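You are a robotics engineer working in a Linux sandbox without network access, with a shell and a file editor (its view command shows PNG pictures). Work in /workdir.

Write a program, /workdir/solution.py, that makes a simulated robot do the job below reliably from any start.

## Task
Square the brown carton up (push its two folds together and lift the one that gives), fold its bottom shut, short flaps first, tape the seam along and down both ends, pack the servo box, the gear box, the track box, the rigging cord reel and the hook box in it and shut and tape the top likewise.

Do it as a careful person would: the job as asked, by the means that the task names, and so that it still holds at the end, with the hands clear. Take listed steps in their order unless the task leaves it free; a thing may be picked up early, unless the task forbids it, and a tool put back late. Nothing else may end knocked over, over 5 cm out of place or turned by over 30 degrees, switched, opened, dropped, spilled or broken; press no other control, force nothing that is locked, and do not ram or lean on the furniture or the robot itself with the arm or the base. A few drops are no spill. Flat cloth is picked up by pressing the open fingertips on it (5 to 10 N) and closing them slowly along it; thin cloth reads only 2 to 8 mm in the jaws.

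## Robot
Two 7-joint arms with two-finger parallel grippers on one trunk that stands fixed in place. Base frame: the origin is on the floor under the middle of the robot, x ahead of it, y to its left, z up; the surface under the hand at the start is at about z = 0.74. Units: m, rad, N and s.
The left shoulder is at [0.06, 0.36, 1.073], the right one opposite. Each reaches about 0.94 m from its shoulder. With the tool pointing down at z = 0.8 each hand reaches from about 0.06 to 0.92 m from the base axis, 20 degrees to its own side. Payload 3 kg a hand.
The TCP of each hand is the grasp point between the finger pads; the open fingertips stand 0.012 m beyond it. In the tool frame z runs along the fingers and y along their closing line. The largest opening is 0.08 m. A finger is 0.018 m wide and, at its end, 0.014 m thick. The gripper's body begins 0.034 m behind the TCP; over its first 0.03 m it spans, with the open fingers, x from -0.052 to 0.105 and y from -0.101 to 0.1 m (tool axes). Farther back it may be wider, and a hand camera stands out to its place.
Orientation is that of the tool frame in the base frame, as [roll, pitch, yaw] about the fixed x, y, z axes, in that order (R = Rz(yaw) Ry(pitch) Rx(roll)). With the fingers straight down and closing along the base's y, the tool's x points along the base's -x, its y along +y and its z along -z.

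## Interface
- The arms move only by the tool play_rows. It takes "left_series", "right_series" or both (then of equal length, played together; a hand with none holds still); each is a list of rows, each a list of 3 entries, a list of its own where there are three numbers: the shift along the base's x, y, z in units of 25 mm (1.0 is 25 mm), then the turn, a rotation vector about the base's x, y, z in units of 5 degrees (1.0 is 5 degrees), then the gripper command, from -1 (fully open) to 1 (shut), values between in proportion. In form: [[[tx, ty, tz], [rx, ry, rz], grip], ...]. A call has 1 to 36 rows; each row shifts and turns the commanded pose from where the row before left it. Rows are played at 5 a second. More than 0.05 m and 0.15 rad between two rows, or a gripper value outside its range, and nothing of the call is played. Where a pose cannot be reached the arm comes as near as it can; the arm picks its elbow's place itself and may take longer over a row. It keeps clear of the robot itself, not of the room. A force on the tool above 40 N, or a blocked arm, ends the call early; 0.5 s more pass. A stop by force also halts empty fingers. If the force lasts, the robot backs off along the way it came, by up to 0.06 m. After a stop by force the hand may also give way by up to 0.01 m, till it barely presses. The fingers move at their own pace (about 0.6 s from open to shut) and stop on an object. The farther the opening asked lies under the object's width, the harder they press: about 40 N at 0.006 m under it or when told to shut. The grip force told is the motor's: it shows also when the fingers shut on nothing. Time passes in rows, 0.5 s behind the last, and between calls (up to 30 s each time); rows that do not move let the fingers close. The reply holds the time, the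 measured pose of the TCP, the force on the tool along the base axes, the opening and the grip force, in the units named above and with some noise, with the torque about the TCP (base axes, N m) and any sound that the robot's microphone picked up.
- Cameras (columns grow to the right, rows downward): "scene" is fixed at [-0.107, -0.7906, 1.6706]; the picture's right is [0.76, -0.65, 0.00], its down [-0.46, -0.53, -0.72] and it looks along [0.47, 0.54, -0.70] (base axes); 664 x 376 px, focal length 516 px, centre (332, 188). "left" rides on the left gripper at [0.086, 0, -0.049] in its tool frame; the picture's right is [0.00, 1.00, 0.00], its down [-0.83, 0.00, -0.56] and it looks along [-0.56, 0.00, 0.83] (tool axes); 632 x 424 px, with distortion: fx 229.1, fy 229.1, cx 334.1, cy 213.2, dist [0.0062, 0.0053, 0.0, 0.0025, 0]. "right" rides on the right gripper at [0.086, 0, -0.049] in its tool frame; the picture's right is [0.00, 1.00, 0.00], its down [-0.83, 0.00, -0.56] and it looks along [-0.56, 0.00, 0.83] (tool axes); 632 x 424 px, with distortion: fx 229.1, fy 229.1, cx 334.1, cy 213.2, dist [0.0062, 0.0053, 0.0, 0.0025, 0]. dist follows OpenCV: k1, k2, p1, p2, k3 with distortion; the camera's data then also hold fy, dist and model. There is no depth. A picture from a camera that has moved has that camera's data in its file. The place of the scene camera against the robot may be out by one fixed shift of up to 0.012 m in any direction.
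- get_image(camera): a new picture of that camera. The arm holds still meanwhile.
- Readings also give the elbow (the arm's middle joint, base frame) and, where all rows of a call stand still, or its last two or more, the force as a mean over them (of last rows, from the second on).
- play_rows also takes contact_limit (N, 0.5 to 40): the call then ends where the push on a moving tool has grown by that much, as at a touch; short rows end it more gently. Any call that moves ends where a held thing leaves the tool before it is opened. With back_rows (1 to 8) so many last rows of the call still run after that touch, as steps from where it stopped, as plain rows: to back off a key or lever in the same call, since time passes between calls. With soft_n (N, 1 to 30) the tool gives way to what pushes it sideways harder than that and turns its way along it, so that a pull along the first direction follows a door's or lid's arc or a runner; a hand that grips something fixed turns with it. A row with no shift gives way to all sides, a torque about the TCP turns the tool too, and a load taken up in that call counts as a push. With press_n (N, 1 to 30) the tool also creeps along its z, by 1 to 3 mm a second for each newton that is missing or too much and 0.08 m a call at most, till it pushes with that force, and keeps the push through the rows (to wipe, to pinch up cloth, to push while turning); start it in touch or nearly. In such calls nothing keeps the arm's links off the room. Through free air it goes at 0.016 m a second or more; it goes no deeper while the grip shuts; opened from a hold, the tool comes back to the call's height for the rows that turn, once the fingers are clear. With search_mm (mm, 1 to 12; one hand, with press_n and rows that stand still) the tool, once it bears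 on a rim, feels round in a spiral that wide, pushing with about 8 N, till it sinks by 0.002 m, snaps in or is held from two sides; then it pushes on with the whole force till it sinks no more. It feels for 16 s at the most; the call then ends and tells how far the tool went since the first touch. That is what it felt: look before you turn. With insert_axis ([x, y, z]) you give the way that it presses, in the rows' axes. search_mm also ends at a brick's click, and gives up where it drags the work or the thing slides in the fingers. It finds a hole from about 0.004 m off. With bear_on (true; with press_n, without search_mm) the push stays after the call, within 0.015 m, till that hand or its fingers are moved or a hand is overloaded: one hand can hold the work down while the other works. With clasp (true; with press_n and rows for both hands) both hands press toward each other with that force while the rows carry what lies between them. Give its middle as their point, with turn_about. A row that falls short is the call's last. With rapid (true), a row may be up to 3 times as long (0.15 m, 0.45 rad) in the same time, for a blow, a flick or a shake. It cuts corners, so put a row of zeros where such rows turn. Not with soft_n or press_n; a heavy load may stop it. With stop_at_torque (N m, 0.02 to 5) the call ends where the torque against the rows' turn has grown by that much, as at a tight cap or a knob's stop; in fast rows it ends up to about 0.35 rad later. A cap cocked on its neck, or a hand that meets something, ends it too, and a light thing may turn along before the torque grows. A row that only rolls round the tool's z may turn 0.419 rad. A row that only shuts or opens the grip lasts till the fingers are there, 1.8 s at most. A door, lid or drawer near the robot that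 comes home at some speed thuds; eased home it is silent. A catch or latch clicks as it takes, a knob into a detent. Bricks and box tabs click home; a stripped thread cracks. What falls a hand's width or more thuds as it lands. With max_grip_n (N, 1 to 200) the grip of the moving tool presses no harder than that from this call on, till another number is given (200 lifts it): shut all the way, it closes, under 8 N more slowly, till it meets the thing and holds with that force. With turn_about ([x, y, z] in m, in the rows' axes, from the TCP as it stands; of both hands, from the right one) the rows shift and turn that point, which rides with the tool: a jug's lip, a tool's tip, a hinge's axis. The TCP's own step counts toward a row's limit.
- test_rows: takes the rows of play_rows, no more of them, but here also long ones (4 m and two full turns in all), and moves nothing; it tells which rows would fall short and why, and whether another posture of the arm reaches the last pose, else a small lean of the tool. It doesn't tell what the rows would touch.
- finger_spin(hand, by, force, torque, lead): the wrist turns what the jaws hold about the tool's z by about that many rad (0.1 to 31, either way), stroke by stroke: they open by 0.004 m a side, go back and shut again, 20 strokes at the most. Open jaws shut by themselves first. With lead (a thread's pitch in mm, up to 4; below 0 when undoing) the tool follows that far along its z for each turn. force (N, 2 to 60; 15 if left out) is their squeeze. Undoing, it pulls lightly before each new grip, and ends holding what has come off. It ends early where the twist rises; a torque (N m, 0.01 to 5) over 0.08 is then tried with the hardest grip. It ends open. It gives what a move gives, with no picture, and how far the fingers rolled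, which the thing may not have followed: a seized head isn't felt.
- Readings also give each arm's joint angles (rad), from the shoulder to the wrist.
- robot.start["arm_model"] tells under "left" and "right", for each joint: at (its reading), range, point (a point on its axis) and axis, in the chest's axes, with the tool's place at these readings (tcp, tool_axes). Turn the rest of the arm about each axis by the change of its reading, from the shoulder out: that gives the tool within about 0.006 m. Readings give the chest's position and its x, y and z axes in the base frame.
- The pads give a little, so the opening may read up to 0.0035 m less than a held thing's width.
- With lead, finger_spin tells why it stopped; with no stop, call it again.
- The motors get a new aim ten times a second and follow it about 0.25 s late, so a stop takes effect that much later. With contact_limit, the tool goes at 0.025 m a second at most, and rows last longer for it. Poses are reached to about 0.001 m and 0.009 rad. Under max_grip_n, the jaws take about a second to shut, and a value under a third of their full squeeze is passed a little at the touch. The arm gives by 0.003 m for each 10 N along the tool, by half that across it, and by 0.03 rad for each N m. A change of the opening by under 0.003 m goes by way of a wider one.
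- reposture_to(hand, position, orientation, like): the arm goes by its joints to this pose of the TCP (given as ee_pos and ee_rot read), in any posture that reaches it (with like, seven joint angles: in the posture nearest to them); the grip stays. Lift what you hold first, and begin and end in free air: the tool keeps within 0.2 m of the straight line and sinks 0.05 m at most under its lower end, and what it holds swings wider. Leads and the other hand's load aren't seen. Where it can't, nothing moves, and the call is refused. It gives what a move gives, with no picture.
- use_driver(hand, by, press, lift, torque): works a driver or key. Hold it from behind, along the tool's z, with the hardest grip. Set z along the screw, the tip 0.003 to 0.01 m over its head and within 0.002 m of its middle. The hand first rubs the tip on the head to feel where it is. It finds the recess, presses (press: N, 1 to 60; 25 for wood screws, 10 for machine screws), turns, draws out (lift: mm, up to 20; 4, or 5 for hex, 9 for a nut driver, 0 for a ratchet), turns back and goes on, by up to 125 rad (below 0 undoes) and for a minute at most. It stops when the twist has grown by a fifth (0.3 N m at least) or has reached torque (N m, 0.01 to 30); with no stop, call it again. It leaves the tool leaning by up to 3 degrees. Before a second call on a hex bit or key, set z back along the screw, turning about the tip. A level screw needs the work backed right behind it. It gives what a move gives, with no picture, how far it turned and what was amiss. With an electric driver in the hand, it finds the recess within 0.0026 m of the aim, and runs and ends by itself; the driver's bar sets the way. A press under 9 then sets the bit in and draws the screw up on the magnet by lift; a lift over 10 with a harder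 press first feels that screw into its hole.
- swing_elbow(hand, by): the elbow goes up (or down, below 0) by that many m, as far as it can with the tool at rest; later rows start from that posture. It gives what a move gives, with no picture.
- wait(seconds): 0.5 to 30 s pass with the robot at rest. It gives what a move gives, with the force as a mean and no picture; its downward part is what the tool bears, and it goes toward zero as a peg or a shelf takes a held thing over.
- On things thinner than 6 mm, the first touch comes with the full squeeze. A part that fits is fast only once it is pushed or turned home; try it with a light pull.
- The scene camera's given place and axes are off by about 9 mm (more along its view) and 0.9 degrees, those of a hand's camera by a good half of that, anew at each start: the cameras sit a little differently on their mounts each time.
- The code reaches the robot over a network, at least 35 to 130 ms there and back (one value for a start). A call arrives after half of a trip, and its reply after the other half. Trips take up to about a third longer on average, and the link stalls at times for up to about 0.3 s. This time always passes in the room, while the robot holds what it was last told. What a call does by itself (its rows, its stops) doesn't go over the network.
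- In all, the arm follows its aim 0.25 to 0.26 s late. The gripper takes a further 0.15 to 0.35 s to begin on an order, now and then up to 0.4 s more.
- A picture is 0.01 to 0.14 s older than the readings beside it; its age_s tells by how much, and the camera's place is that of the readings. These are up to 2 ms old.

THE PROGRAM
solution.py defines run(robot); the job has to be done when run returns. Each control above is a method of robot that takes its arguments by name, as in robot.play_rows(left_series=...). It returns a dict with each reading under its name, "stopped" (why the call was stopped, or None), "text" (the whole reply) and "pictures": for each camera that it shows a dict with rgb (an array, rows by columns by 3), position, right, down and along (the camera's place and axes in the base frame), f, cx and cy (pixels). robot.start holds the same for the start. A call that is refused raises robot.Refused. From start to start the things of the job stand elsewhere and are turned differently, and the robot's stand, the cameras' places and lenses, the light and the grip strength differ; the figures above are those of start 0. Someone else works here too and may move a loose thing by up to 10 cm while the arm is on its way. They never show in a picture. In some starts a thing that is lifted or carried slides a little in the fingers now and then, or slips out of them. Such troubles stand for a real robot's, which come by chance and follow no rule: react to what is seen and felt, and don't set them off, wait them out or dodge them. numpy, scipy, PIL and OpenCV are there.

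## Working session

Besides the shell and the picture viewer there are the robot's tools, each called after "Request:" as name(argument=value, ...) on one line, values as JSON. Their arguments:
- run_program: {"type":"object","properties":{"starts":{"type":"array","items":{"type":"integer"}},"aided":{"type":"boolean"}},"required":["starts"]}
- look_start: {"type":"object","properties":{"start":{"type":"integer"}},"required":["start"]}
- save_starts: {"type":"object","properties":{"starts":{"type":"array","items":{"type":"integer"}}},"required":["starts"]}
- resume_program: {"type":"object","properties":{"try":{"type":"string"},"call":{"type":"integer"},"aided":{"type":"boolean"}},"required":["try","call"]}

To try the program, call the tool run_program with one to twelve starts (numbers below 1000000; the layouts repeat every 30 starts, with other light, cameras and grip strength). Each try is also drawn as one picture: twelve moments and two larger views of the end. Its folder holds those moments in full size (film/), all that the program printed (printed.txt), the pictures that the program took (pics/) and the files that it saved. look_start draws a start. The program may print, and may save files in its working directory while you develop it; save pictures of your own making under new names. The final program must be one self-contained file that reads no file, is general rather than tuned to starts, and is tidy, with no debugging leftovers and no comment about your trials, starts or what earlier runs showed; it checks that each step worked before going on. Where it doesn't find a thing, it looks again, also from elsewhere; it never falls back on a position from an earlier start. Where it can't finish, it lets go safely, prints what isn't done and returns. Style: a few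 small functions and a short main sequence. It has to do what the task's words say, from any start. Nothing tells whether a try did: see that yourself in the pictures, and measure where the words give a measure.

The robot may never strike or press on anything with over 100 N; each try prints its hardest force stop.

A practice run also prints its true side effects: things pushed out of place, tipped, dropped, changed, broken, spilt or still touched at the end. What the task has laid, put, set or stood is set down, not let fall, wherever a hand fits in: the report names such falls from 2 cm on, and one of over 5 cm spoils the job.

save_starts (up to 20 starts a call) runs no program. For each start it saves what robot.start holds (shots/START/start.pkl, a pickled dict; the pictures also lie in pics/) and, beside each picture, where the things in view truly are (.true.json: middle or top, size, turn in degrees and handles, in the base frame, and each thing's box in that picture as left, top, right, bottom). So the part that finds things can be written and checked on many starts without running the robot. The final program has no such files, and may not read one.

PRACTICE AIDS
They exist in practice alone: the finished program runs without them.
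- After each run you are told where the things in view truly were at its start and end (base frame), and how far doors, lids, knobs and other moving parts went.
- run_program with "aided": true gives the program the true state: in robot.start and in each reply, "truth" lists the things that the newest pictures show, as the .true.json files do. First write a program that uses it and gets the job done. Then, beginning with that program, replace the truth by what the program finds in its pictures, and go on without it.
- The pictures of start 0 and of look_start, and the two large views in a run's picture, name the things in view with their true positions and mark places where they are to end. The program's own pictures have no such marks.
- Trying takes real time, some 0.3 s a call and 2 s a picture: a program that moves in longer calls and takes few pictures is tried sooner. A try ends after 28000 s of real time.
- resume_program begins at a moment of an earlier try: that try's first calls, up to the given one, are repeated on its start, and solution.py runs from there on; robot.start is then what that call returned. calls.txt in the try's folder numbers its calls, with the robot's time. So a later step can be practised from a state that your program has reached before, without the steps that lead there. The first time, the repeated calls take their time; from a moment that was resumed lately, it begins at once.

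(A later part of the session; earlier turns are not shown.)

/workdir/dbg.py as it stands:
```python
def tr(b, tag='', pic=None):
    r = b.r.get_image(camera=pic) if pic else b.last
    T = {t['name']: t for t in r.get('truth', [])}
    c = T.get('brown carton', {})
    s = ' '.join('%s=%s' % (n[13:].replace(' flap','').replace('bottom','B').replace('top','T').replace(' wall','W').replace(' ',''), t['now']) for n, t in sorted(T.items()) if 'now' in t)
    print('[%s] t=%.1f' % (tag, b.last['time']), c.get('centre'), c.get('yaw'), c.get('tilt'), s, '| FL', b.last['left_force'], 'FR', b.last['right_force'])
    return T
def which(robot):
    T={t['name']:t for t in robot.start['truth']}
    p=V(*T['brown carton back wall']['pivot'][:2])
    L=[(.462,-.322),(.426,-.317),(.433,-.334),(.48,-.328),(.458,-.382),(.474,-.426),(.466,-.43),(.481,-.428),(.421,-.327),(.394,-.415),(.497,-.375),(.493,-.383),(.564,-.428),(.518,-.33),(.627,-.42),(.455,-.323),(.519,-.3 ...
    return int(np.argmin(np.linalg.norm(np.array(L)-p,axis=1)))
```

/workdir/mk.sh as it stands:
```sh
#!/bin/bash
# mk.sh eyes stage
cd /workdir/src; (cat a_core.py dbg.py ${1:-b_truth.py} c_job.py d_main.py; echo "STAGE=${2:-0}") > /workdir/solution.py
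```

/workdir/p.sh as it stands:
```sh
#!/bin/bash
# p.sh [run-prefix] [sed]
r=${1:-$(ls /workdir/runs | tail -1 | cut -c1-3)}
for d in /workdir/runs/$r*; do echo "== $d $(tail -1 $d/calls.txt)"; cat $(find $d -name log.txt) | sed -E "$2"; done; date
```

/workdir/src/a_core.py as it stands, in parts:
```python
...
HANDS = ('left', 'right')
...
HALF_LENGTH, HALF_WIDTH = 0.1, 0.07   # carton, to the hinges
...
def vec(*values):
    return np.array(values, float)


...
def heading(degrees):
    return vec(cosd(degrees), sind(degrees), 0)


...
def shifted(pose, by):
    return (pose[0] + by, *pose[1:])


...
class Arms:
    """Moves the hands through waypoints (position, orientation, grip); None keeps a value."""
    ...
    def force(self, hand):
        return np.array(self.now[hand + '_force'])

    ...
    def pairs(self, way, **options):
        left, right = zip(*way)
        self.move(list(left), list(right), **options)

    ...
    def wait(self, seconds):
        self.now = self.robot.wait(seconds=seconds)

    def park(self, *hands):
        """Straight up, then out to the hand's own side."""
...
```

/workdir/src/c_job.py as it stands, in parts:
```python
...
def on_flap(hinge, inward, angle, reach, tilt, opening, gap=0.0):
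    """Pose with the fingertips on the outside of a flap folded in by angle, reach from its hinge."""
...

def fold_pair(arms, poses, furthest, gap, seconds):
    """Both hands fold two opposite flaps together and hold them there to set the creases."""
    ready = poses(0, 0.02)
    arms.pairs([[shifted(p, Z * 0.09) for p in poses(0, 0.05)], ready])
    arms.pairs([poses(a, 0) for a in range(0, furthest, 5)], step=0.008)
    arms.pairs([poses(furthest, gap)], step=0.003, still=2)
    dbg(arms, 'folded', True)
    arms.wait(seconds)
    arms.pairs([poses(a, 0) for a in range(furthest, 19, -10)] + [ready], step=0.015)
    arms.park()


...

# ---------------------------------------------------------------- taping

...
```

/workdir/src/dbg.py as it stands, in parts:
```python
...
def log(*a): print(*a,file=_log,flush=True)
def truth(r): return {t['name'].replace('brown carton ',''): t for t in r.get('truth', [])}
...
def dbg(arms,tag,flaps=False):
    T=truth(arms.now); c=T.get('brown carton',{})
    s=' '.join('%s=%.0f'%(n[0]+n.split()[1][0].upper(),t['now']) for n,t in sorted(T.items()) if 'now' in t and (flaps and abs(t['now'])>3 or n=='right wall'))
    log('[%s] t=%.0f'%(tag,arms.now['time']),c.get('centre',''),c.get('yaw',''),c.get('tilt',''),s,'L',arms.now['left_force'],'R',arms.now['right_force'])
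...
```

```bash
cd /workdir && sed -n 20,36p runs/037_start3/calls.txt; nproc; cat > t_creep.py <<'E'
def run(robot):
    arms = Arms(robot)
    c, u = vec(0.484, -0.148, 0.856), heading(89)
    def poses(angle, gap):
        reach = np.interp(angle, [0, 60, 90, 135], [0.035, 0.03, 0.027, 0.022])
        tilt = np.interp(angle, [100, 135], [30, 46])
        return [on_flap(c + out * HALF_LENGTH + Z * 0.0425, -out, angle, reach, tilt, 0.06, gap) for out in (u, -u)]
    def back(tag):
        arms.pairs([poses(a, 0) for a in range(135, 59, -10)], step=0.015, still=3); dbg(arms, tag, True)
        arms.pairs([poses(a, 0) for a in range(60, 135, 10)], step=0.015)
        arms.pairs([poses(135, -0.009)], step=0.003, still=2); dbg(arms, 'on', True)
    arms.pairs([poses(135, -0.009)], step=0.003, still=2); dbg(arms, 'on', True)
    for n in (1, 1, 2, 4):
        for _ in range(n): arms.wait(30)
        back('off')
E
cd src; cat a_core.py dbg.py b_truth.py c_job.py ../t_creep.py > ../solution.py
```

```text
20 56.5 s play_rows
21 60.2 s play_rows
22 62.2 s play_rows
23 63.4 s play_rows
24 68.8 s play_rows
25 71.9 s play_rows
26 71.9 s get_image
27 75.7 s play_rows
28 82.1 s play_rows
29 83.7 s play_rows
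30 114.2 s wait
31 117.8 s play_rows
32 122.7 s play_rows
33 125.5 s play_rows
34 125.5 s get_image
35 129.7 s play_rows
36 131.9 s play_rows
2
```

Request:
resume_program(try="037_start3", call=29, aided=true)

```text
start 3: the program ran to its end; ended at 355 s after 21 calls; force stops 0; side effects: kit carton left bottom is still touched; kit carton right bottom is still touched; picture: runs/038_start3/film.png
truly, at the start (base frame, m): brown carton middle [0.478, -0.088, 0.742], turned -89.0 degrees; servo box middle [0.428, 0.194, 0.759], turned -87.0 degrees; brown carton inside top [0.438, -0.088, 0.813], turned -89.0 degrees; gear box middle [0.427, 0.094, 0.758], turned -96.0 degrees; track box middle [0.338, 0.187, 0.76], turned -94.0 degrees; rigging cord reel middle [0.337, 0.085, 0.76], turned 89.0 degrees; hook box middle [0.514, 0.128, 0.761], turned -85.0 degrees; brown carton back wall middle [0.479, -0.228, 0.751], turned to 178.0 degrees (shut 90.0, open 0.0); yellow duster middle [0.585, 0.359, 0.756]; brown carton back top flap middle [0.56, -0.227, 0.751], turned to 0.0 degrees (shut 90.0, open 0.0); blue bench towel middle [0.445, 0.39, 0.756]; brown carton right wall middle [0.479, -0.258, 0.744], turned to 2.0 degrees (shut 90.0, open 0.0); brown carton right top flap middle [0.557, -0.257, 0.744], turned to -0.0 degrees (shut 90.0, open 0.0); goods board middle [0.422, 0.144, 0.743], turned -91.0 degrees; brown carton back bottom flap middle [0.398, -0.228, 0.751], turned to 0.0 degrees (shut 90.0, open 0.0); brown carton right bottom flap middle [0.402, -0.258, 0.744], turned to -0.0 degrees (shut 90.0, open 0.0)
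truly, at the end (base frame, m): brown carton middle [0.413, -0.147, 0.856], turned -89.0 degrees; servo box middle [0.428, 0.194, 0.759], turned -87.0 degrees; brown carton inside top [0.484, -0.146, 0.896], turned -89.0 degrees; gear box middle [0.427, 0.094, 0.758], turned -96.0 degrees; track box middle [0.338, 0.187, 0.76], turned -94.0 degrees; rigging cord reel middle [0.337, 0.085, 0.76], turned 89.0 degrees; hook box middle [0.514, 0.128, 0.761], turned -85.0 degrees; brown carton right bottom flap middle [0.486, -0.225, 0.873], turned to 134.8 degrees (shut 90.0, open 0.0); brown carton left bottom flap middle [0.483, -0.072, 0.873], turned to 134.9 degrees (shut 90.0, open 0.0); brown carton right wall middle [0.486, -0.25, 0.856], turned to 88.3 degrees (shut 90.0, open 0.0); brown carton left wall middle [0.483, -0.046, 0.856], turned to 88.3 degrees (shut 90.0, open 0.0); brown carton front bottom flap middle [0.413, -0.147, 0.938], turned to 0.3 degrees (shut 90.0, open 0.0); brown carton back bottom flap middle [0.556, -0.149, 0.938], turned to -0.0 degrees (shut 90.0, open 0.0); brown carton back wall middle [0.556, -0.149, 0.856], turned to 91.7 degrees (shut 90.0, open 0.0); brown carton right top flap middle [0.486, -0.25, 0.779], turned to -0.0 degrees (shut 90.0, open 0.0); brown carton left top flap middle [0.483, -0.046, 0.779], turned to -0.0 degrees (shut 90.0, open 0.0)
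truly, parts that move: brown carton back wall turns from 90 (shut) to 0 (open) degrees: 178 at the start, 45 to 178 on the way, 91.7 at the end; brown carton back top flap turns from 90 (shut) to 0 (open) degrees: 0 at the start, 0 to 0.5 on the way, 0.4 at the end; brown carton right wall turns from 90 (shut) to 0 (open) degrees: 2 at the start, 2 to 135 on the way, 88.3 at the end; brown carton right top flap turns from 90 (shut) to 0 (open) degrees: -0 at the start, -0 to -0 on the way, -0 at the end; brown carton back bottom flap turns from 90 (shut) to 0 (open) degrees: 0 at the start, 0 to 0 on the way, -0 at the end; brown carton right bottom flap turns from 90 (shut) to 0 (open) degrees: -0 at the start, -0 to 135.4 on the way, 134.8 at the end; brown carton front top flap turns from 90 (shut) to 0 (open) degrees: 0 at the start, 0 to 0.2 on the way, 0.2 at the end; brown carton left top flap turns from 90 (shut) to 0 (open) degrees: 0 at the start, 0 to 0 on the way, -0 at the end
```

```bash
cd /workdir && ./p.sh
```

```text
== /workdir/runs/038_start3 50 355.0 s play_rows
[on] t=84 [0.412, -0.149, 0.856] -90.0 90 bW=91 lB=134 lW=89 rB=135 rW=89 L [4.0, -17.7, 11.5] R [-2.3, 10.5, 19.1]
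[off] t=117 [0.413, -0.147, 0.856] -90.0 90 bW=91 lB=81 lW=89 rB=81 rW=89 L [1.4, -0.4, 0.0] R [0.4, 0.6, 0.4]
[on] t=121 [0.413, -0.148, 0.856] -90.0 90 bW=91 lB=135 lW=89 rB=135 rW=89 L [2.1, -15.3, 15.3] R [-1.3, 13.2, 16.6]
[off] t=154 [0.413, -0.147, 0.856] -90.0 90 bW=91 lB=82 lW=89 rB=82 rW=89 L [0.4, -0.7, 0.4] R [0.8, 0.0, 0.7]
[on] t=158 [0.412, -0.147, 0.856] -90.0 90 bW=91 lB=135 lW=89 rB=135 rW=89 L [1.7, -14.3, 13.8] R [-0.8, 16.4, 15.8]
[off] t=222 [0.413, -0.147, 0.856] -90.0 90 bW=91 lB=82 lW=89 rB=82 rW=89 L [-0.1, 0.3, -0.1] R [-0.2, -0.3, -0.2]
[on] t=226 [0.413, -0.147, 0.856] -90.0 90 bW=91 lB=135 lW=89 rB=135 rW=89 L [2.4, -13.7, 11.4] R [-1.0, 14.6, 19.1]
[off] t=351 [0.413, -0.147, 0.856] -89.0 90 bW=92 lB=82 lW=88 rB=82 rW=88 L [0.4, 0.3, 0.1] R [-0.6, -0.5, -0.3]
[on] t=355 [0.413, -0.147, 0.856] -89.0 90 bW=92 lB=135 lW=88 rB=135 rW=88 L [1.5, -13.9, 12.1] R [-1.4, 14.2, 15.8]
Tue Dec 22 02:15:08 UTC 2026
```

```bash
cd /workdir && sed -n 15,24p bx.py; cat > t_long.py <<'E'
def run(robot):
    arms = Arms(robot)
    c, u = vec(0.49, -0.113, 0.856), heading(25)
    side = np.cross(Z, u)
    def poses(angle, gap):
        reach = np.interp(angle, [0, 40, 90], [0.055, 0.05, 0.035])
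        return [on_flap(c + out * HALF_WIDTH + Z * 0.046, -out, angle, reach, 40, 0.076, gap) for out in (side, -side)]
    def show(tag):
        T=truth(arms.now)
        log(tag,'t=%.1f'%arms.now['time'],[T[n]['now'] for n in('front bottom flap','back bottom flap','left bottom flap','right bottom flap','right wall') if n in T],arms.now['left_force'],arms.now['right_force'])
    arms.pairs([poses(a, 0) for a in (0,5,10)], step=0.008)
    a=10; t0=arms.now['time']
    while a<50 and arms.now['time']<t0+30:
        if max(np.linalg.norm(arms.force(h)) for h in HANDS)<24:
            a+=2; arms.pairs([poses(a,0)])
        else: arms.wait(1)
        show(a)
E
cd src; cat a_core.py dbg.py b_truth.py c_job.py ../t_long.py > ../solution.py
```

```text
def fold_long(b,c,t,hold=5):
    n=np.cross(t,Z)
    def poses(L): return dict(left=[flap_pose(c+n*.07+Z*.046,-n,*a) for a in L],right=[flap_pose(c-n*.07+Z*.046,n,*a) for a in L])
    b.go(**poses([(0,.13,40,-.9,.06),(0,.055,40,-.9,.02)]))
    S=lambda a:np.interp(a,[0,40,90],[.055,.05,.035])
    for f0 in range(0,90,15):
        b.go(**poses([(a,S(a),40,-.9) for a in np.arange(3,16,3)+f0]),v=.01,still=2); pass
    b.last=b.r.wait(seconds=hold)
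    b.go(**poses([(a,S(a),40,-.9) for a in range(90,20,-10)]),v=.01)
    b.go(left=b.by('left',n*.08+Z*.1),right=b.by('right',-n*.08+Z*.1)); park(b); tr(b,'long','scene')
```

Request:
resume_program(try="037_start3", call=42, aided=true)

```text
start 3: the program ran to its end; ended at 160 s after 21 calls; force stops 0; side effects: kit carton back bottom is still touched; kit carton front bottom is still touched; picture: runs/039_start3/film.png
truly, at the start (base frame, m): brown carton middle [0.478, -0.088, 0.742], turned -89.0 degrees; servo box middle [0.428, 0.194, 0.759], turned -87.0 degrees; brown carton inside top [0.438, -0.088, 0.813], turned -89.0 degrees; gear box middle [0.427, 0.094, 0.758], turned -96.0 degrees; track box middle [0.338, 0.187, 0.76], turned -94.0 degrees; rigging cord reel middle [0.337, 0.085, 0.76], turned 89.0 degrees; hook box middle [0.514, 0.128, 0.761], turned -85.0 degrees; brown carton back wall middle [0.479, -0.228, 0.751], turned to 178.0 degrees (shut 90.0, open 0.0); yellow duster middle [0.585, 0.359, 0.756]; brown carton back top flap middle [0.56, -0.227, 0.751], turned to 0.0 degrees (shut 90.0, open 0.0); blue bench towel middle [0.445, 0.39, 0.756]; brown carton right wall middle [0.479, -0.258, 0.744], turned to 2.0 degrees (shut 90.0, open 0.0); brown carton right top flap middle [0.557, -0.257, 0.744], turned to -0.0 degrees (shut 90.0, open 0.0); goods board middle [0.422, 0.144, 0.743], turned -91.0 degrees; brown carton back bottom flap middle [0.398, -0.228, 0.751], turned to 0.0 degrees (shut 90.0, open 0.0); brown carton right bottom flap middle [0.402, -0.258, 0.744], turned to -0.0 degrees (shut 90.0, open 0.0)
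truly, at the end (base frame, m): brown carton middle [0.459, -0.049, 0.856], turned -156.0 degrees; servo box middle [0.428, 0.194, 0.759], turned -87.0 degrees; brown carton inside top [0.488, -0.114, 0.896], turned -156.0 degrees; gear box middle [0.427, 0.094, 0.758], turned -96.0 degrees; track box middle [0.338, 0.187, 0.76], turned -94.0 degrees; rigging cord reel middle [0.337, 0.085, 0.76], turned 89.0 degrees; hook box middle [0.514, 0.128, 0.761], turned -85.0 degrees; brown carton front bottom flap middle [0.469, -0.072, 0.927], turned to 46.5 degrees (shut 90.0, open 0.0); brown carton back bottom flap middle [0.507, -0.156, 0.926], turned to 47.0 degrees (shut 90.0, open 0.0); brown carton left bottom flap middle [0.549, -0.087, 0.9], turned to 86.4 degrees (shut 90.0, open 0.0); brown carton back wall middle [0.517, -0.18, 0.856], turned to 90.1 degrees (shut 90.0, open 0.0); brown carton right bottom flap middle [0.427, -0.141, 0.9], turned to 86.5 degrees (shut 90.0, open 0.0); brown carton left wall middle [0.581, -0.073, 0.856], turned to 89.9 degrees (shut 90.0, open 0.0); brown carton right wall middle [0.395, -0.156, 0.856], turned to 89.9 degrees (shut 90.0, open 0.0); brown carton back top flap middle [0.517, -0.18, 0.775], turned to 0.7 degrees (shut 90.0, open 0.0); brown carton front top flap middle [0.459, -0.049, 0.775], turned to 0.0 degrees (shut 90.0, open 0.0)
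truly, parts that move: brown carton back wall turns from 90 (shut) to 0 (open) degrees: 178 at the start, 90.1 to 178 on the way, 90.1 at the end; brown carton back top flap turns from 90 (shut) to 0 (open) degrees: 0 at the start, -0.2 to 1.3 on the way, 0.7 at the end; brown carton right wall turns from 90 (shut) to 0 (open) degrees: 2 at the start, 2 to 89.9 on the way, 89.9 at the end; brown carton right top flap turns from 90 (shut) to 0 (open) degrees: -0 at the start, -0 to -0 on the way, -0 at the end; brown carton back bottom flap turns from 90 (shut) to 0 (open) degrees: 0 at the start, -0.1 to 47 on the way, 47 at the end; brown carton right bottom flap turns from 90 (shut) to 0 (open) degrees: -0 at the start, -0 to 131.6 on the way, 86.5 at the end; brown carton left bottom flap turns from 90 (shut) to 0 (open) degrees: 134.1 at the start, 80.9 to 134.2 on the way, 86.4 at the end; brown carton left wall turns from 90 (shut) to 0 (open) degrees: 89.7 at the start, 87.3 to 89.9 on the way, 89.9 at the end
```

```bash
cd /workdir && ./p.sh
```

```text
== /workdir/runs/039_start3 63 159.9 s play_rows
12 t=145.3 [11.6, 9.8, 81.1, 79.6, 88.7] [-4.5, 4.1, -0.3] [3.6, -4.4, -0.1]
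14 t=146.1 [13.2, 11.4, 81.1, 79.7, 89.0] [-4.6, 4.2, 0.0] [4.4, -4.0, -0.5]
16 t=146.8 [15.3, 13.1, 81.2, 79.8, 89.2] [-4.7, 3.8, 1.2] [5.2, -4.2, -0.1]
18 t=147.6 [16.7, 14.3, 81.3, 79.9, 89.4] [-5.6, 3.9, 1.2] [5.7, -5.0, 1.2]
20 t=148.4 [18.9, 16.1, 81.4, 80.0, 89.7] [-4.1, 5.4, 2.7] [6.4, -5.2, 1.4]
22 t=149.2 [19.6, 16.9, 81.6, 80.2, 89.7] [-6.7, 7.7, 3.9] [6.6, -6.9, 1.2]
24 t=149.9 [20.4, 18.1, 81.7, 80.5, 89.7] [-10.6, 10.4, 4.2] [7.8, -9.0, 3.3]
26 t=150.7 [21.4, 19.3, 81.9, 80.9, 89.7] [-10.0, 11.5, 6.2] [8.5, -10.2, 3.3]
28 t=151.5 [22.5, 21.1, 82.2, 81.5, 89.8] [-11.7, 10.7, 8.4] [6.9, -12.5, 5.3]
30 t=152.2 [23.9, 23.3, 82.4, 82.1, 89.9] [-10.2, 10.5, 8.9] [9.4, -10.7, 7.8]
32 t=153.0 [26.0, 25.7, 82.8, 82.8, 89.9] [-8.3, 11.0, 9.1] [9.5, -11.0, 6.4]
34 t=153.8 [28.5, 28.4, 83.5, 83.5, 89.9] [-7.6, 7.9, 7.2] [4.9, -9.3, 9.5]
36 t=154.5 [33.8, 34.0, 84.8, 84.8, 89.9] [-3.2, 2.4, 5.2] [5.6, -2.6, 5.1]
38 t=155.3 [36.4, 36.2, 85.2, 85.2, 89.9] [-3.6, 1.6, 4.7] [4.2, -1.8, 5.0]
40 t=156.1 [38.0, 38.1, 85.4, 85.5, 89.9] [-3.7, 2.0, 4.4] [4.3, -0.5, 5.8]
42 t=156.8 [39.5, 39.7, 85.6, 85.7, 89.9] [-2.8, 2.3, 5.3] [2.4, -2.3, 5.3]
44 t=157.6 [40.7, 40.4, 85.8, 85.8, 89.9] [-3.9, 0.4, 8.1] [3.0, -1.5, 9.8]
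46 t=158.4 [42.2, 42.2, 86.0, 86.0, 89.9] [-2.8, 1.2, 9.7] [1.0, -2.1, 10.1]
48 t=159.2 [44.4, 44.4, 86.2, 86.2, 89.9] [-3.2, 1.3, 7.9] [1.3, -0.5, 10.0]
50 t=159.9 [46.5, 47.0, 86.4, 86.5, 89.9] [-3.6, 0.5, 8.5] [0.5, 0.8, 9.8]
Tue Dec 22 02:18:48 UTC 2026
```

```bash
cd /workdir && python3 - <<'E'
s=open('src/c_job.py').read()
a=s.index("def fold_pair"); b=s.index("# ---------------------------------------------------------------- taping")
s=s[:a]+'''def fold_pair(arms, poses, slow, furthest, gap, seconds):
    """Both hands fold two opposite flaps together and hold them there to set the creases."""
    ready = poses(0, 0.02)
    arms.pairs([[shifted(p, Z * 0.09) for p in poses(0, 0.05)], ready])
    arms.pairs([poses(a, 0) for a in range(0, slow[0], 5)], step=0.008)
    for angle in slow:
        arms.pairs([poses(angle, 0)])
        for _ in range(8):
            if max(np.linalg.norm(arms.force(h)) for h in HANDS) > 21:
                arms.wait(0.5)
    arms.pairs([poses(a, 0) for a in range(slow[-1], furthest, 5)], step=0.008)
    arms.pairs([poses(furthest, gap)], step=0.003, still=2)
    dbg(arms, 'folded', True)
    arms.wait(seconds)
    arms.pairs([poses(a, 0) for a in range(furthest, 19, -10)] + [ready], step=0.015)
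    arms.park()


def fold_short_flaps(arms, carton):
    c, u = carton

    def poses(angle, gap):
        reach = np.interp(angle, [0, 60, 90, 135], [0.035, 0.03, 0.027, 0.022])
        tilt = np.interp(angle, [100, 135], [30, 46])
        return [on_flap(c + out * HALF_LENGTH + Z * 0.0425, -out, angle, reach, tilt, 0.06, gap) for out in (u, -u)]

    fold_pair(arms, poses, [10], 135, -0.0075, 20)


def fold_long_flaps(arms, carton):
    """They wedge on the edges of the short flaps at first, and get past them only slowly."""
    c, u = carton
    side = np.cross(Z, u)

    def poses(angle, gap):
        reach = np.interp(angle, [0, 40, 90], [0.055, 0.05, 0.035])
        return [on_flap(c + out * HALF_WIDTH + Z * 0.046, -out, angle, reach, 40, 0.076, gap) for out in (side, -side)]

    fold_pair(arms, poses, range(12, 39, 2), 90, -0.002, 4)


'''+s[b:]
open('src/c_job.py','w').write(s)
E
./mk.sh
```

```text
(no output)
```

Request:
run_program(starts=[3,20,26,8], aided=true)

```text
start 3: the program ran to its end; ended at 638 s after 270 calls; force stops 0; side effects: none; picture: runs/040_start3/film.png
truly, at the start (base frame, m): brown carton middle [0.478, -0.088, 0.742], turned -89.0 degrees; servo box middle [0.428, 0.194, 0.759], turned -87.0 degrees; brown carton inside top [0.438, -0.088, 0.813], turned -89.0 degrees; gear box middle [0.427, 0.094, 0.758], turned -96.0 degrees; track box middle [0.338, 0.187, 0.76], turned -94.0 degrees; rigging cord reel middle [0.337, 0.085, 0.76], turned 89.0 degrees; hook box middle [0.514, 0.128, 0.761], turned -85.0 degrees; brown carton back wall middle [0.479, -0.228, 0.751], turned to 178.0 degrees (shut 90.0, open 0.0); yellow duster middle [0.585, 0.359, 0.756]; brown carton back top flap middle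 [0.56, -0.227, 0.751], turned to 0.0 degrees (shut 90.0, open 0.0); blue bench towel middle [0.445, 0.39, 0.756]; brown carton right wall middle [0.479, -0.258, 0.744], turned to 2.0 degrees (shut 90.0, open 0.0); brown carton right top flap middle [0.557, -0.257, 0.744], turned to -0.0 degrees (shut 90.0, open 0.0); goods board middle [0.422, 0.144, 0.743], turned -91.0 degrees; brown carton back bottom flap middle [0.398, -0.228, 0.751], turned to 0.0 degrees (shut 90.0, open 0.0); brown carton right bottom flap middle [0.402, -0.258, 0.744], turned to -0.0 degrees (shut 90.0, open 0.0)
truly, at the end (base frame, m): brown carton middle [0.454, -0.049, 0.787], turned 25.0 degrees; servo box middle [0.498, -0.143, 0.756], turned -65.0 degrees; brown carton inside top [0.484, -0.114, 0.748], turned 25.0 degrees; gear box middle [0.472, -0.085, 0.755], turned -65.0 degrees; hook box middle [0.539, -0.118, 0.762], turned -66.0 degrees; red tape gun middle [0.483, -0.472, 0.775], turned -1.0 degrees; tape gun board middle [0.483, -0.473, 0.743], turned -91.0 degrees; goods board middle [0.422, 0.144, 0.743], turned -91.0 degrees; brown carton front top flap middle [0.469, -0.081, 0.833], turned to 90.3 degrees (shut 90.0, open 0.0); blue bench towel middle [0.445, 0.39, 0.756]; brown carton right top flap middle [0.544, -0.086, 0.829], turned to 90.0 degrees (shut 90.0, open 0.0); yellow duster middle [0.585, 0.359, 0.756]; brown carton back top flap middle [0.5, -0.147, 0.833], turned to 90.1 degrees (shut 90.0, open 0.0); brown carton left top flap middle [0.424, -0.142, 0.829], turned to 90.0 degrees (shut 90.0, open 0.0); brown carton back wall middle [0.515, -0.179, 0.787], turned to 90.1 degrees (shut 90.0, open 0.0); brown carton right wall middle [0.577, -0.071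, 0.787], turned to 89.9 degrees (shut 90.0, open 0.0)
truly, parts that move: brown carton back wall turns from 90 (shut) to 0 (open) degrees: 178 at the start, 45 to 178 on the way, 90.1 at the end; brown carton back top flap turns from 90 (shut) to 0 (open) degrees: 0 at the start, -0.2 to 90.3 on the way, 90.1 at the end; brown carton right wall turns from 90 (shut) to 0 (open) degrees: 2 at the start, 2 to 135 on the way, 89.9 at the end; brown carton right top flap turns from 90 (shut) to 0 (open) degrees: -0 at the start, -0 to 133.7 on the way, 90 at the end; brown carton back bottom flap turns from 90 (shut) to 0 (open) degrees: 0 at the start, -0.1 to 90.3 on the way, 90 at the end; brown carton right bottom flap turns from 90 (shut) to 0 (open) degrees: -0 at the start, -0 to 134.3 on the way, 89.7 at the end; brown carton front top flap turns from 90 (shut) to 0 (open) degrees: 0 at the start, -0.4 to 90.3 on the way, 90.3 at the end; brown carton left top flap turns from 90 (shut) to 0 (open) degrees: 0 at the start, -0.9 to 134.2 on the way, 90 at the end

start 20: the program ran to its end; ended at 5 s after 3 calls; force stops 0; side effects: none; picture: runs/040_start20/film.png
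truly, at the start (base frame, m): brown carton middle [0.61, -0.191, 0.742], turned -88.0 degrees; servo box middle [0.602, 0.088, 0.759], turned -83.0 degrees; brown carton inside top [0.57, -0.192, 0.813], turned -88.0 degrees; gear box middle [0.607, -0.012, 0.758], turned -92.0 degrees; track box middle [0.513, 0.075, 0.76], turned -90.0 degrees; rigging cord reel middle [0.518, -0.026, 0.76], turned 93.0 degrees; hook box middle [0.692, 0.028, 0.761], turned -81.0 degrees; brown carton back bottom flap middle [0.532, -0.333, 0.751], turned to 0.0 degrees (shut 90.0, open 0.0); brown carton right bottom flap middle [0.537, -0.363, 0.744], turned to -0.0 degrees (shut 90.0, open 0.0); brown carton back wall middle [0.613, -0.331, 0.751], turned to 178.0 degrees (shut 90.0, open 0.0); brown carton right wall middle [0.614, -0.361, 0.744], turned to 2.0 degrees (shut 90.0, open 0.0); brown carton front bottom flap middle [0.528, -0.193, 0.742], turned to 0.0 degrees (shut 90.0, open 0.0); brown carton left bottom flap middle [0.531, -0.163, 0.748], turned to 0.0 degrees (shut 90.0, open 0.0); brown carton back top flap middle [0.695, -0.328, 0.751], turned to 0.0 degrees (shut 90.0, open 0.0); brown carton right top flap middle [0.691, -0.359, 0.744], turned to -0.0 degrees (shut 90.0, open 0.0); brown carton left wall middle [0.609, -0.161, 0.748], turned to 2.0 degrees (shut 90.0, open 0.0)
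truly, at the end (base frame, m): brown carton middle [0.61, -0.191, 0.742], turned -88.0 degrees; servo box middle [0.602, 0.088, 0.759], turned -83.0 degrees; brown carton inside top [0.57, -0.192, 0.813], turned -88.0 degrees; gear box middle [0.607, -0.012, 0.758], turned -92.0 degrees; track box middle [0.513, 0.075, 0.76], turned -90.0 degrees; rigging cord reel middle [0.518, -0.026, 0.76], turned 93.0 degrees; hook box middle [0.692, 0.028, 0.761], turned -81.0 degrees; brown carton left bottom flap middle [0.531, -0.163, 0.748], turned to 0.0 degrees (shut 90.0, open 0.0); brown carton front bottom flap middle [0.528, -0.193, 0.742], turned to 0.0 degrees (shut 90.0, open 0.0); brown carton left wall middle [0.609, -0.161, 0.748], turned to 2.0 degrees (shut 90.0, open 0.0); brown carton back bottom flap middle [0.532, -0.333, 0.751], turned to 0.0 degrees (shut 90.0, open 0.0); brown carton back wall middle [0.613, -0.331, 0.751], turned to 178.0 degrees (shut 90.0, open 0.0); brown carton left top flap middle [0.686, -0.159, 0.748], turned to 0.0 degrees (shut 90.0, open 0.0); brown carton front top flap middle [0.691, -0.189, 0.742], turned to 0.0 degrees (shut 90.0, open 0.0); brown carton right bottom flap middle [0.537, -0.363, 0.744], turned to -0.0 degrees (shut 90.0, open 0.0); brown carton right wall middle [0.614, -0.361, 0.744], turned to 2.0 degrees (shut 90.0, open 0.0)
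truly, parts that move: brown carton back bottom flap turns from 90 (shut) to 0 (open) degrees: 0 at the start, 0 to 0 on the way, 0 at the end; brown carton right bottom flap turns from 90 (shut) to 0 (open) degrees: -0 at the start, -0 to -0 on the way, -0 at the end; brown carton back wall turns from 90 (shut) to 0 (open) degrees: 178 at the start, 178 to 178 on the way, 178 at the end; brown carton right wall turns from 90 (shut) to 0 (open) degrees: 2 at the start, 2 to 2 on the way, 2 at the end; brown carton front bottom flap turns from 90 (shut) to 0 (open) degrees: 0 at the start, 0 to 0 on the way, 0 at the end; brown carton left bottom flap turns from 90 (shut) to 0 (open) degrees: 0 at the start, 0 to 0 on the way, 0 at the end; brown carton back top flap turns from 90 (shut) to 0 (open) degrees: 0 at the start, 0 to 0 on the way, 0 at the end; brown carton right top flap turns from 90 (shut) to 0 (open) degrees: -0 at the start, -0 to -0 on the way, -0 at the end

start 26: the program ran to its end; ended at 19 s after 9 calls; force stops 1, the hardest at 40 N; side effects: kit carton back is still touched; kit carton left is still touched; picture: runs/040_start26/film.png
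truly, at the start (base frame, m): brown carton middle [0.517, -0.042, 0.742], turned -75.0 degrees; servo box middle [0.483, 0.248, 0.76], turned -86.0 degrees; brown carton inside top [0.479, -0.052, 0.813], turned -75.0 degrees; gear box middle [0.483, 0.148, 0.758], turned -95.0 degrees; track box middle [0.393, 0.239, 0.761], turned -93.0 degrees; rigging cord reel middle [0.393, 0.137, 0.76], turned 90.0 degrees; hook box middle [0.57, 0.183, 0.761], turned -84.0 degrees; brown carton back wall middle [0.554, -0.177, 0.751], turned to 178.0 degrees (shut 90.0, open 0.0); brown carton back top flap middle [0.632, -0.156, 0.751], turned to 0.0 degrees (shut 90.0, open 0.0); brown carton back bottom flap middle [0.475, -0.198, 0.751], turned to 0.0 degrees (shut 90.0, open 0.0); brown carton right wall middle [0.561, -0.206, 0.744], turned to 2.0 degrees (shut 90.0, open 0.0); brown carton left wall middle [0.509, -0.013, 0.748], turned to 2.0 degrees (shut 90.0, open 0.0); brown carton front top flap middle [0.595, -0.021, 0.742], turned to 0.0 degrees (shut 90.0, open 0.0); brown carton front bottom flap middle [0.438, -0.063, 0.742], turned to 0.0 degrees (shut 90.0, open 0.0); brown carton right top flap middle [0.636, -0.186, 0.744], turned to -0.0 degrees (shut 90.0, open 0.0); goods board middle [0.478, 0.198, 0.743], turned -90.0 degrees
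truly, at the end (base frame, m): brown carton middle [0.522, -0.058, 0.765], turned -75.0 degrees; servo box middle [0.483, 0.248, 0.76], turned -86.0 degrees; brown carton inside top [0.479, -0.053, 0.835], turned -75.0 degrees; gear box middle [0.483, 0.148, 0.758], turned -95.0 degrees; track box middle [0.393, 0.239, 0.761], turned -93.0 degrees; rigging cord reel middle [0.393, 0.137, 0.76], turned 90.0 degrees; hook box middle [0.57, 0.183, 0.761], turned -84.0 degrees; brown carton left wall middle [0.514, -0.029, 0.764], turned to 2.2 degrees (shut 90.0, open 0.0); brown carton right wall middle [0.565, -0.218, 0.807], turned to 2.2 degrees (shut 90.0, open 0.0); brown carton right bottom flap middle [0.49, -0.238, 0.807], turned to -0.0 degrees (shut 90.0, open 0.0); brown carton left top flap middle [0.589, -0.008, 0.764], turned to 0.0 degrees (shut 90.0, open 0.0); brown carton left bottom flap middle [0.439, -0.049, 0.764], turned to 0.0 degrees (shut 90.0, open 0.0); brown carton back wall middle [0.557, -0.188, 0.806], turned to 177.8 degrees (shut 90.0, open 0.0); red tape gun middle [0.508, -0.381, 0.775], turned -9.0 degrees; brown carton right top flap middle [0.639, -0.197, 0.807], turned to -0.0 degrees (shut 90.0, open 0.0); brown carton back bottom flap middle [0.478, -0.209, 0.806], turned to 0.0 degrees (shut 90.0, open 0.0)
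truly, parts that move: brown carton back wall turns from 90 (shut) to 0 (open) degrees: 178 at the start, 177.8 to 178 on the way, 177.8 at the end; brown carton back top flap turns from 90 (shut) to 0 (open) degrees: 0 at the start, 0 to 0 on the way, 0 at the end; brown carton back bottom flap turns from 90 (shut) to 0 (open) degrees: 0 at the start, 0 to 0 on the way, 0 at the end; brown carton right wall turns from 90 (shut) to 0 (open) degrees: 2 at the start, 2 to 2.2 on the way, 2.2 at the end; brown carton left wall turns from 90 (shut) to 0 (open) degrees: 2 at the start, 2 to 2.2 on the way, 2.2 at the end; brown carton front top flap turns from 90 (shut) to 0 (open) degrees: 0 at the start, 0 to 0 on the way, 0 at the end; brown carton front bottom flap turns from 90 (shut) to 0 (open) degrees: 0 at the start, 0 to 0 on the way, 0 at the end; brown carton right top flap turns from 90 (shut) to 0 (open) degrees: -0 at the start, -0 to -0 on the way, -0 at the end

start 8: the program ran to its end; ended at 660 s after 270 calls; force stops 0; side effects: none; picture: runs/040_start8/film.png
truly, at the start (base frame, m): brown carton middle [0.479, -0.094, 0.742], turned -104.0 degrees; servo box middle [0.455, 0.195, 0.759], turned -86.0 degrees; brown carton inside top [0.441, -0.085, 0.813], turned -104.0 degrees; gear box middle [0.455, 0.095, 0.758], turned -95.0 degrees; track box middle [0.365, 0.187, 0.76], turned -93.0 degrees; rigging cord reel middle [0.365, 0.085, 0.76], turned 90.0 degrees; hook box middle [0.542, 0.13, 0.761], turned -84.0 degrees; brown carton back wall middle [0.445, -0.23, 0.751], turned to 178.0 degrees (shut 90.0, open 0.0); brown carton back top flap middle [0.524, -0.25, 0.751], turned to 0.0 degrees (shut 90.0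, open 0.0); brown carton right wall middle [0.438, -0.26, 0.744], turned to 2.0 degrees (shut 90.0, open 0.0); brown carton right top flap middle [0.513, -0.278, 0.744], turned to -0.0 degrees (shut 90.0, open 0.0); brown carton back bottom flap middle [0.367, -0.21, 0.751], turned to 0.0 degrees (shut 90.0, open 0.0); brown carton right bottom flap middle [0.363, -0.241, 0.744], turned to -0.0 degrees (shut 90.0, open 0.0); brown carton front top flap middle [0.558, -0.114, 0.742], turned to 0.0 degrees (shut 90.0, open 0.0); brown carton left wall middle [0.487, -0.065, 0.748], turned to 2.0 degrees (shut 90.0, open 0.0); brown carton left top flap middle [0.562, -0.084, 0.748], turned to 0.0 degrees (shut 90.0, open 0.0)
truly, at the end (base frame, m): brown carton middle [0.455, -0.049, 0.787], turned 25.0 degrees; servo box middle [0.499, -0.144, 0.756], turned -65.0 degrees; brown carton inside top [0.486, -0.114, 0.748], turned 25.0 degrees; gear box middle [0.472, -0.083, 0.755], turned -65.0 degrees; hook box middle [0.54, -0.117, 0.762], turned -66.0 degrees; red tape gun middle [0.456, -0.472, 0.775], turned 14.0 degrees; tape gun board middle [0.456, -0.474, 0.743], turned -76.0 degrees; goods board middle [0.45, 0.145, 0.743], turned -90.0 degrees; brown carton front top flap middle [0.47, -0.081, 0.833], turned to 90.0 degrees (shut 90.0, open 0.0); blue bench towel middle [0.445, 0.39, 0.756]; brown carton right top flap middle [0.546, -0.086, 0.829], turned to 89.8 degrees (shut 90.0, open 0.0); brown carton back top flap middle [0.501, -0.147, 0.833], turned to 90.1 degrees (shut 90.0, open 0.0); yellow duster middle [0.585, 0.358, 0.756]; brown carton left top flap middle [0.426, -0.142, 0.829], turned to 89.8 degrees (shut 90.0, open 0.0); brown carton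 back wall middle [0.516, -0.179, 0.787], turned to 90.3 degrees (shut 90.0, open 0.0); brown carton left wall middle [0.393, -0.157, 0.787], turned to 89.7 degrees (shut 90.0, open 0.0)
truly, parts that move: brown carton back wall turns from 90 (shut) to 0 (open) degrees: 178 at the start, 45 to 178 on the way, 90.3 at the end; brown carton back top flap turns from 90 (shut) to 0 (open) degrees: 0 at the start, -0.8 to 90.3 on the way, 90.1 at the end; brown carton right wall turns from 90 (shut) to 0 (open) degrees: 2 at the start, 2 to 135 on the way, 89.7 at the end; brown carton right top flap turns from 90 (shut) to 0 (open) degrees: -0 at the start, -1.5 to 132.2 on the way, 89.8 at the end; brown carton back bottom flap turns from 90 (shut) to 0 (open) degrees: 0 at the start, -0.2 to 90.3 on the way, 90 at the end; brown carton right bottom flap turns from 90 (shut) to 0 (open) degrees: -0 at the start, -0 to 134.2 on the way, 89.7 at the end; brown carton front top flap turns from 90 (shut) to 0 (open) degrees: 0 at the start, -0.2 to 90 on the way, 90 at the end; brown carton left wall turns from 90 (shut) to 0 (open) degrees: 2 at the start, 2 to 135 on the way, 89.7 at the end
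```

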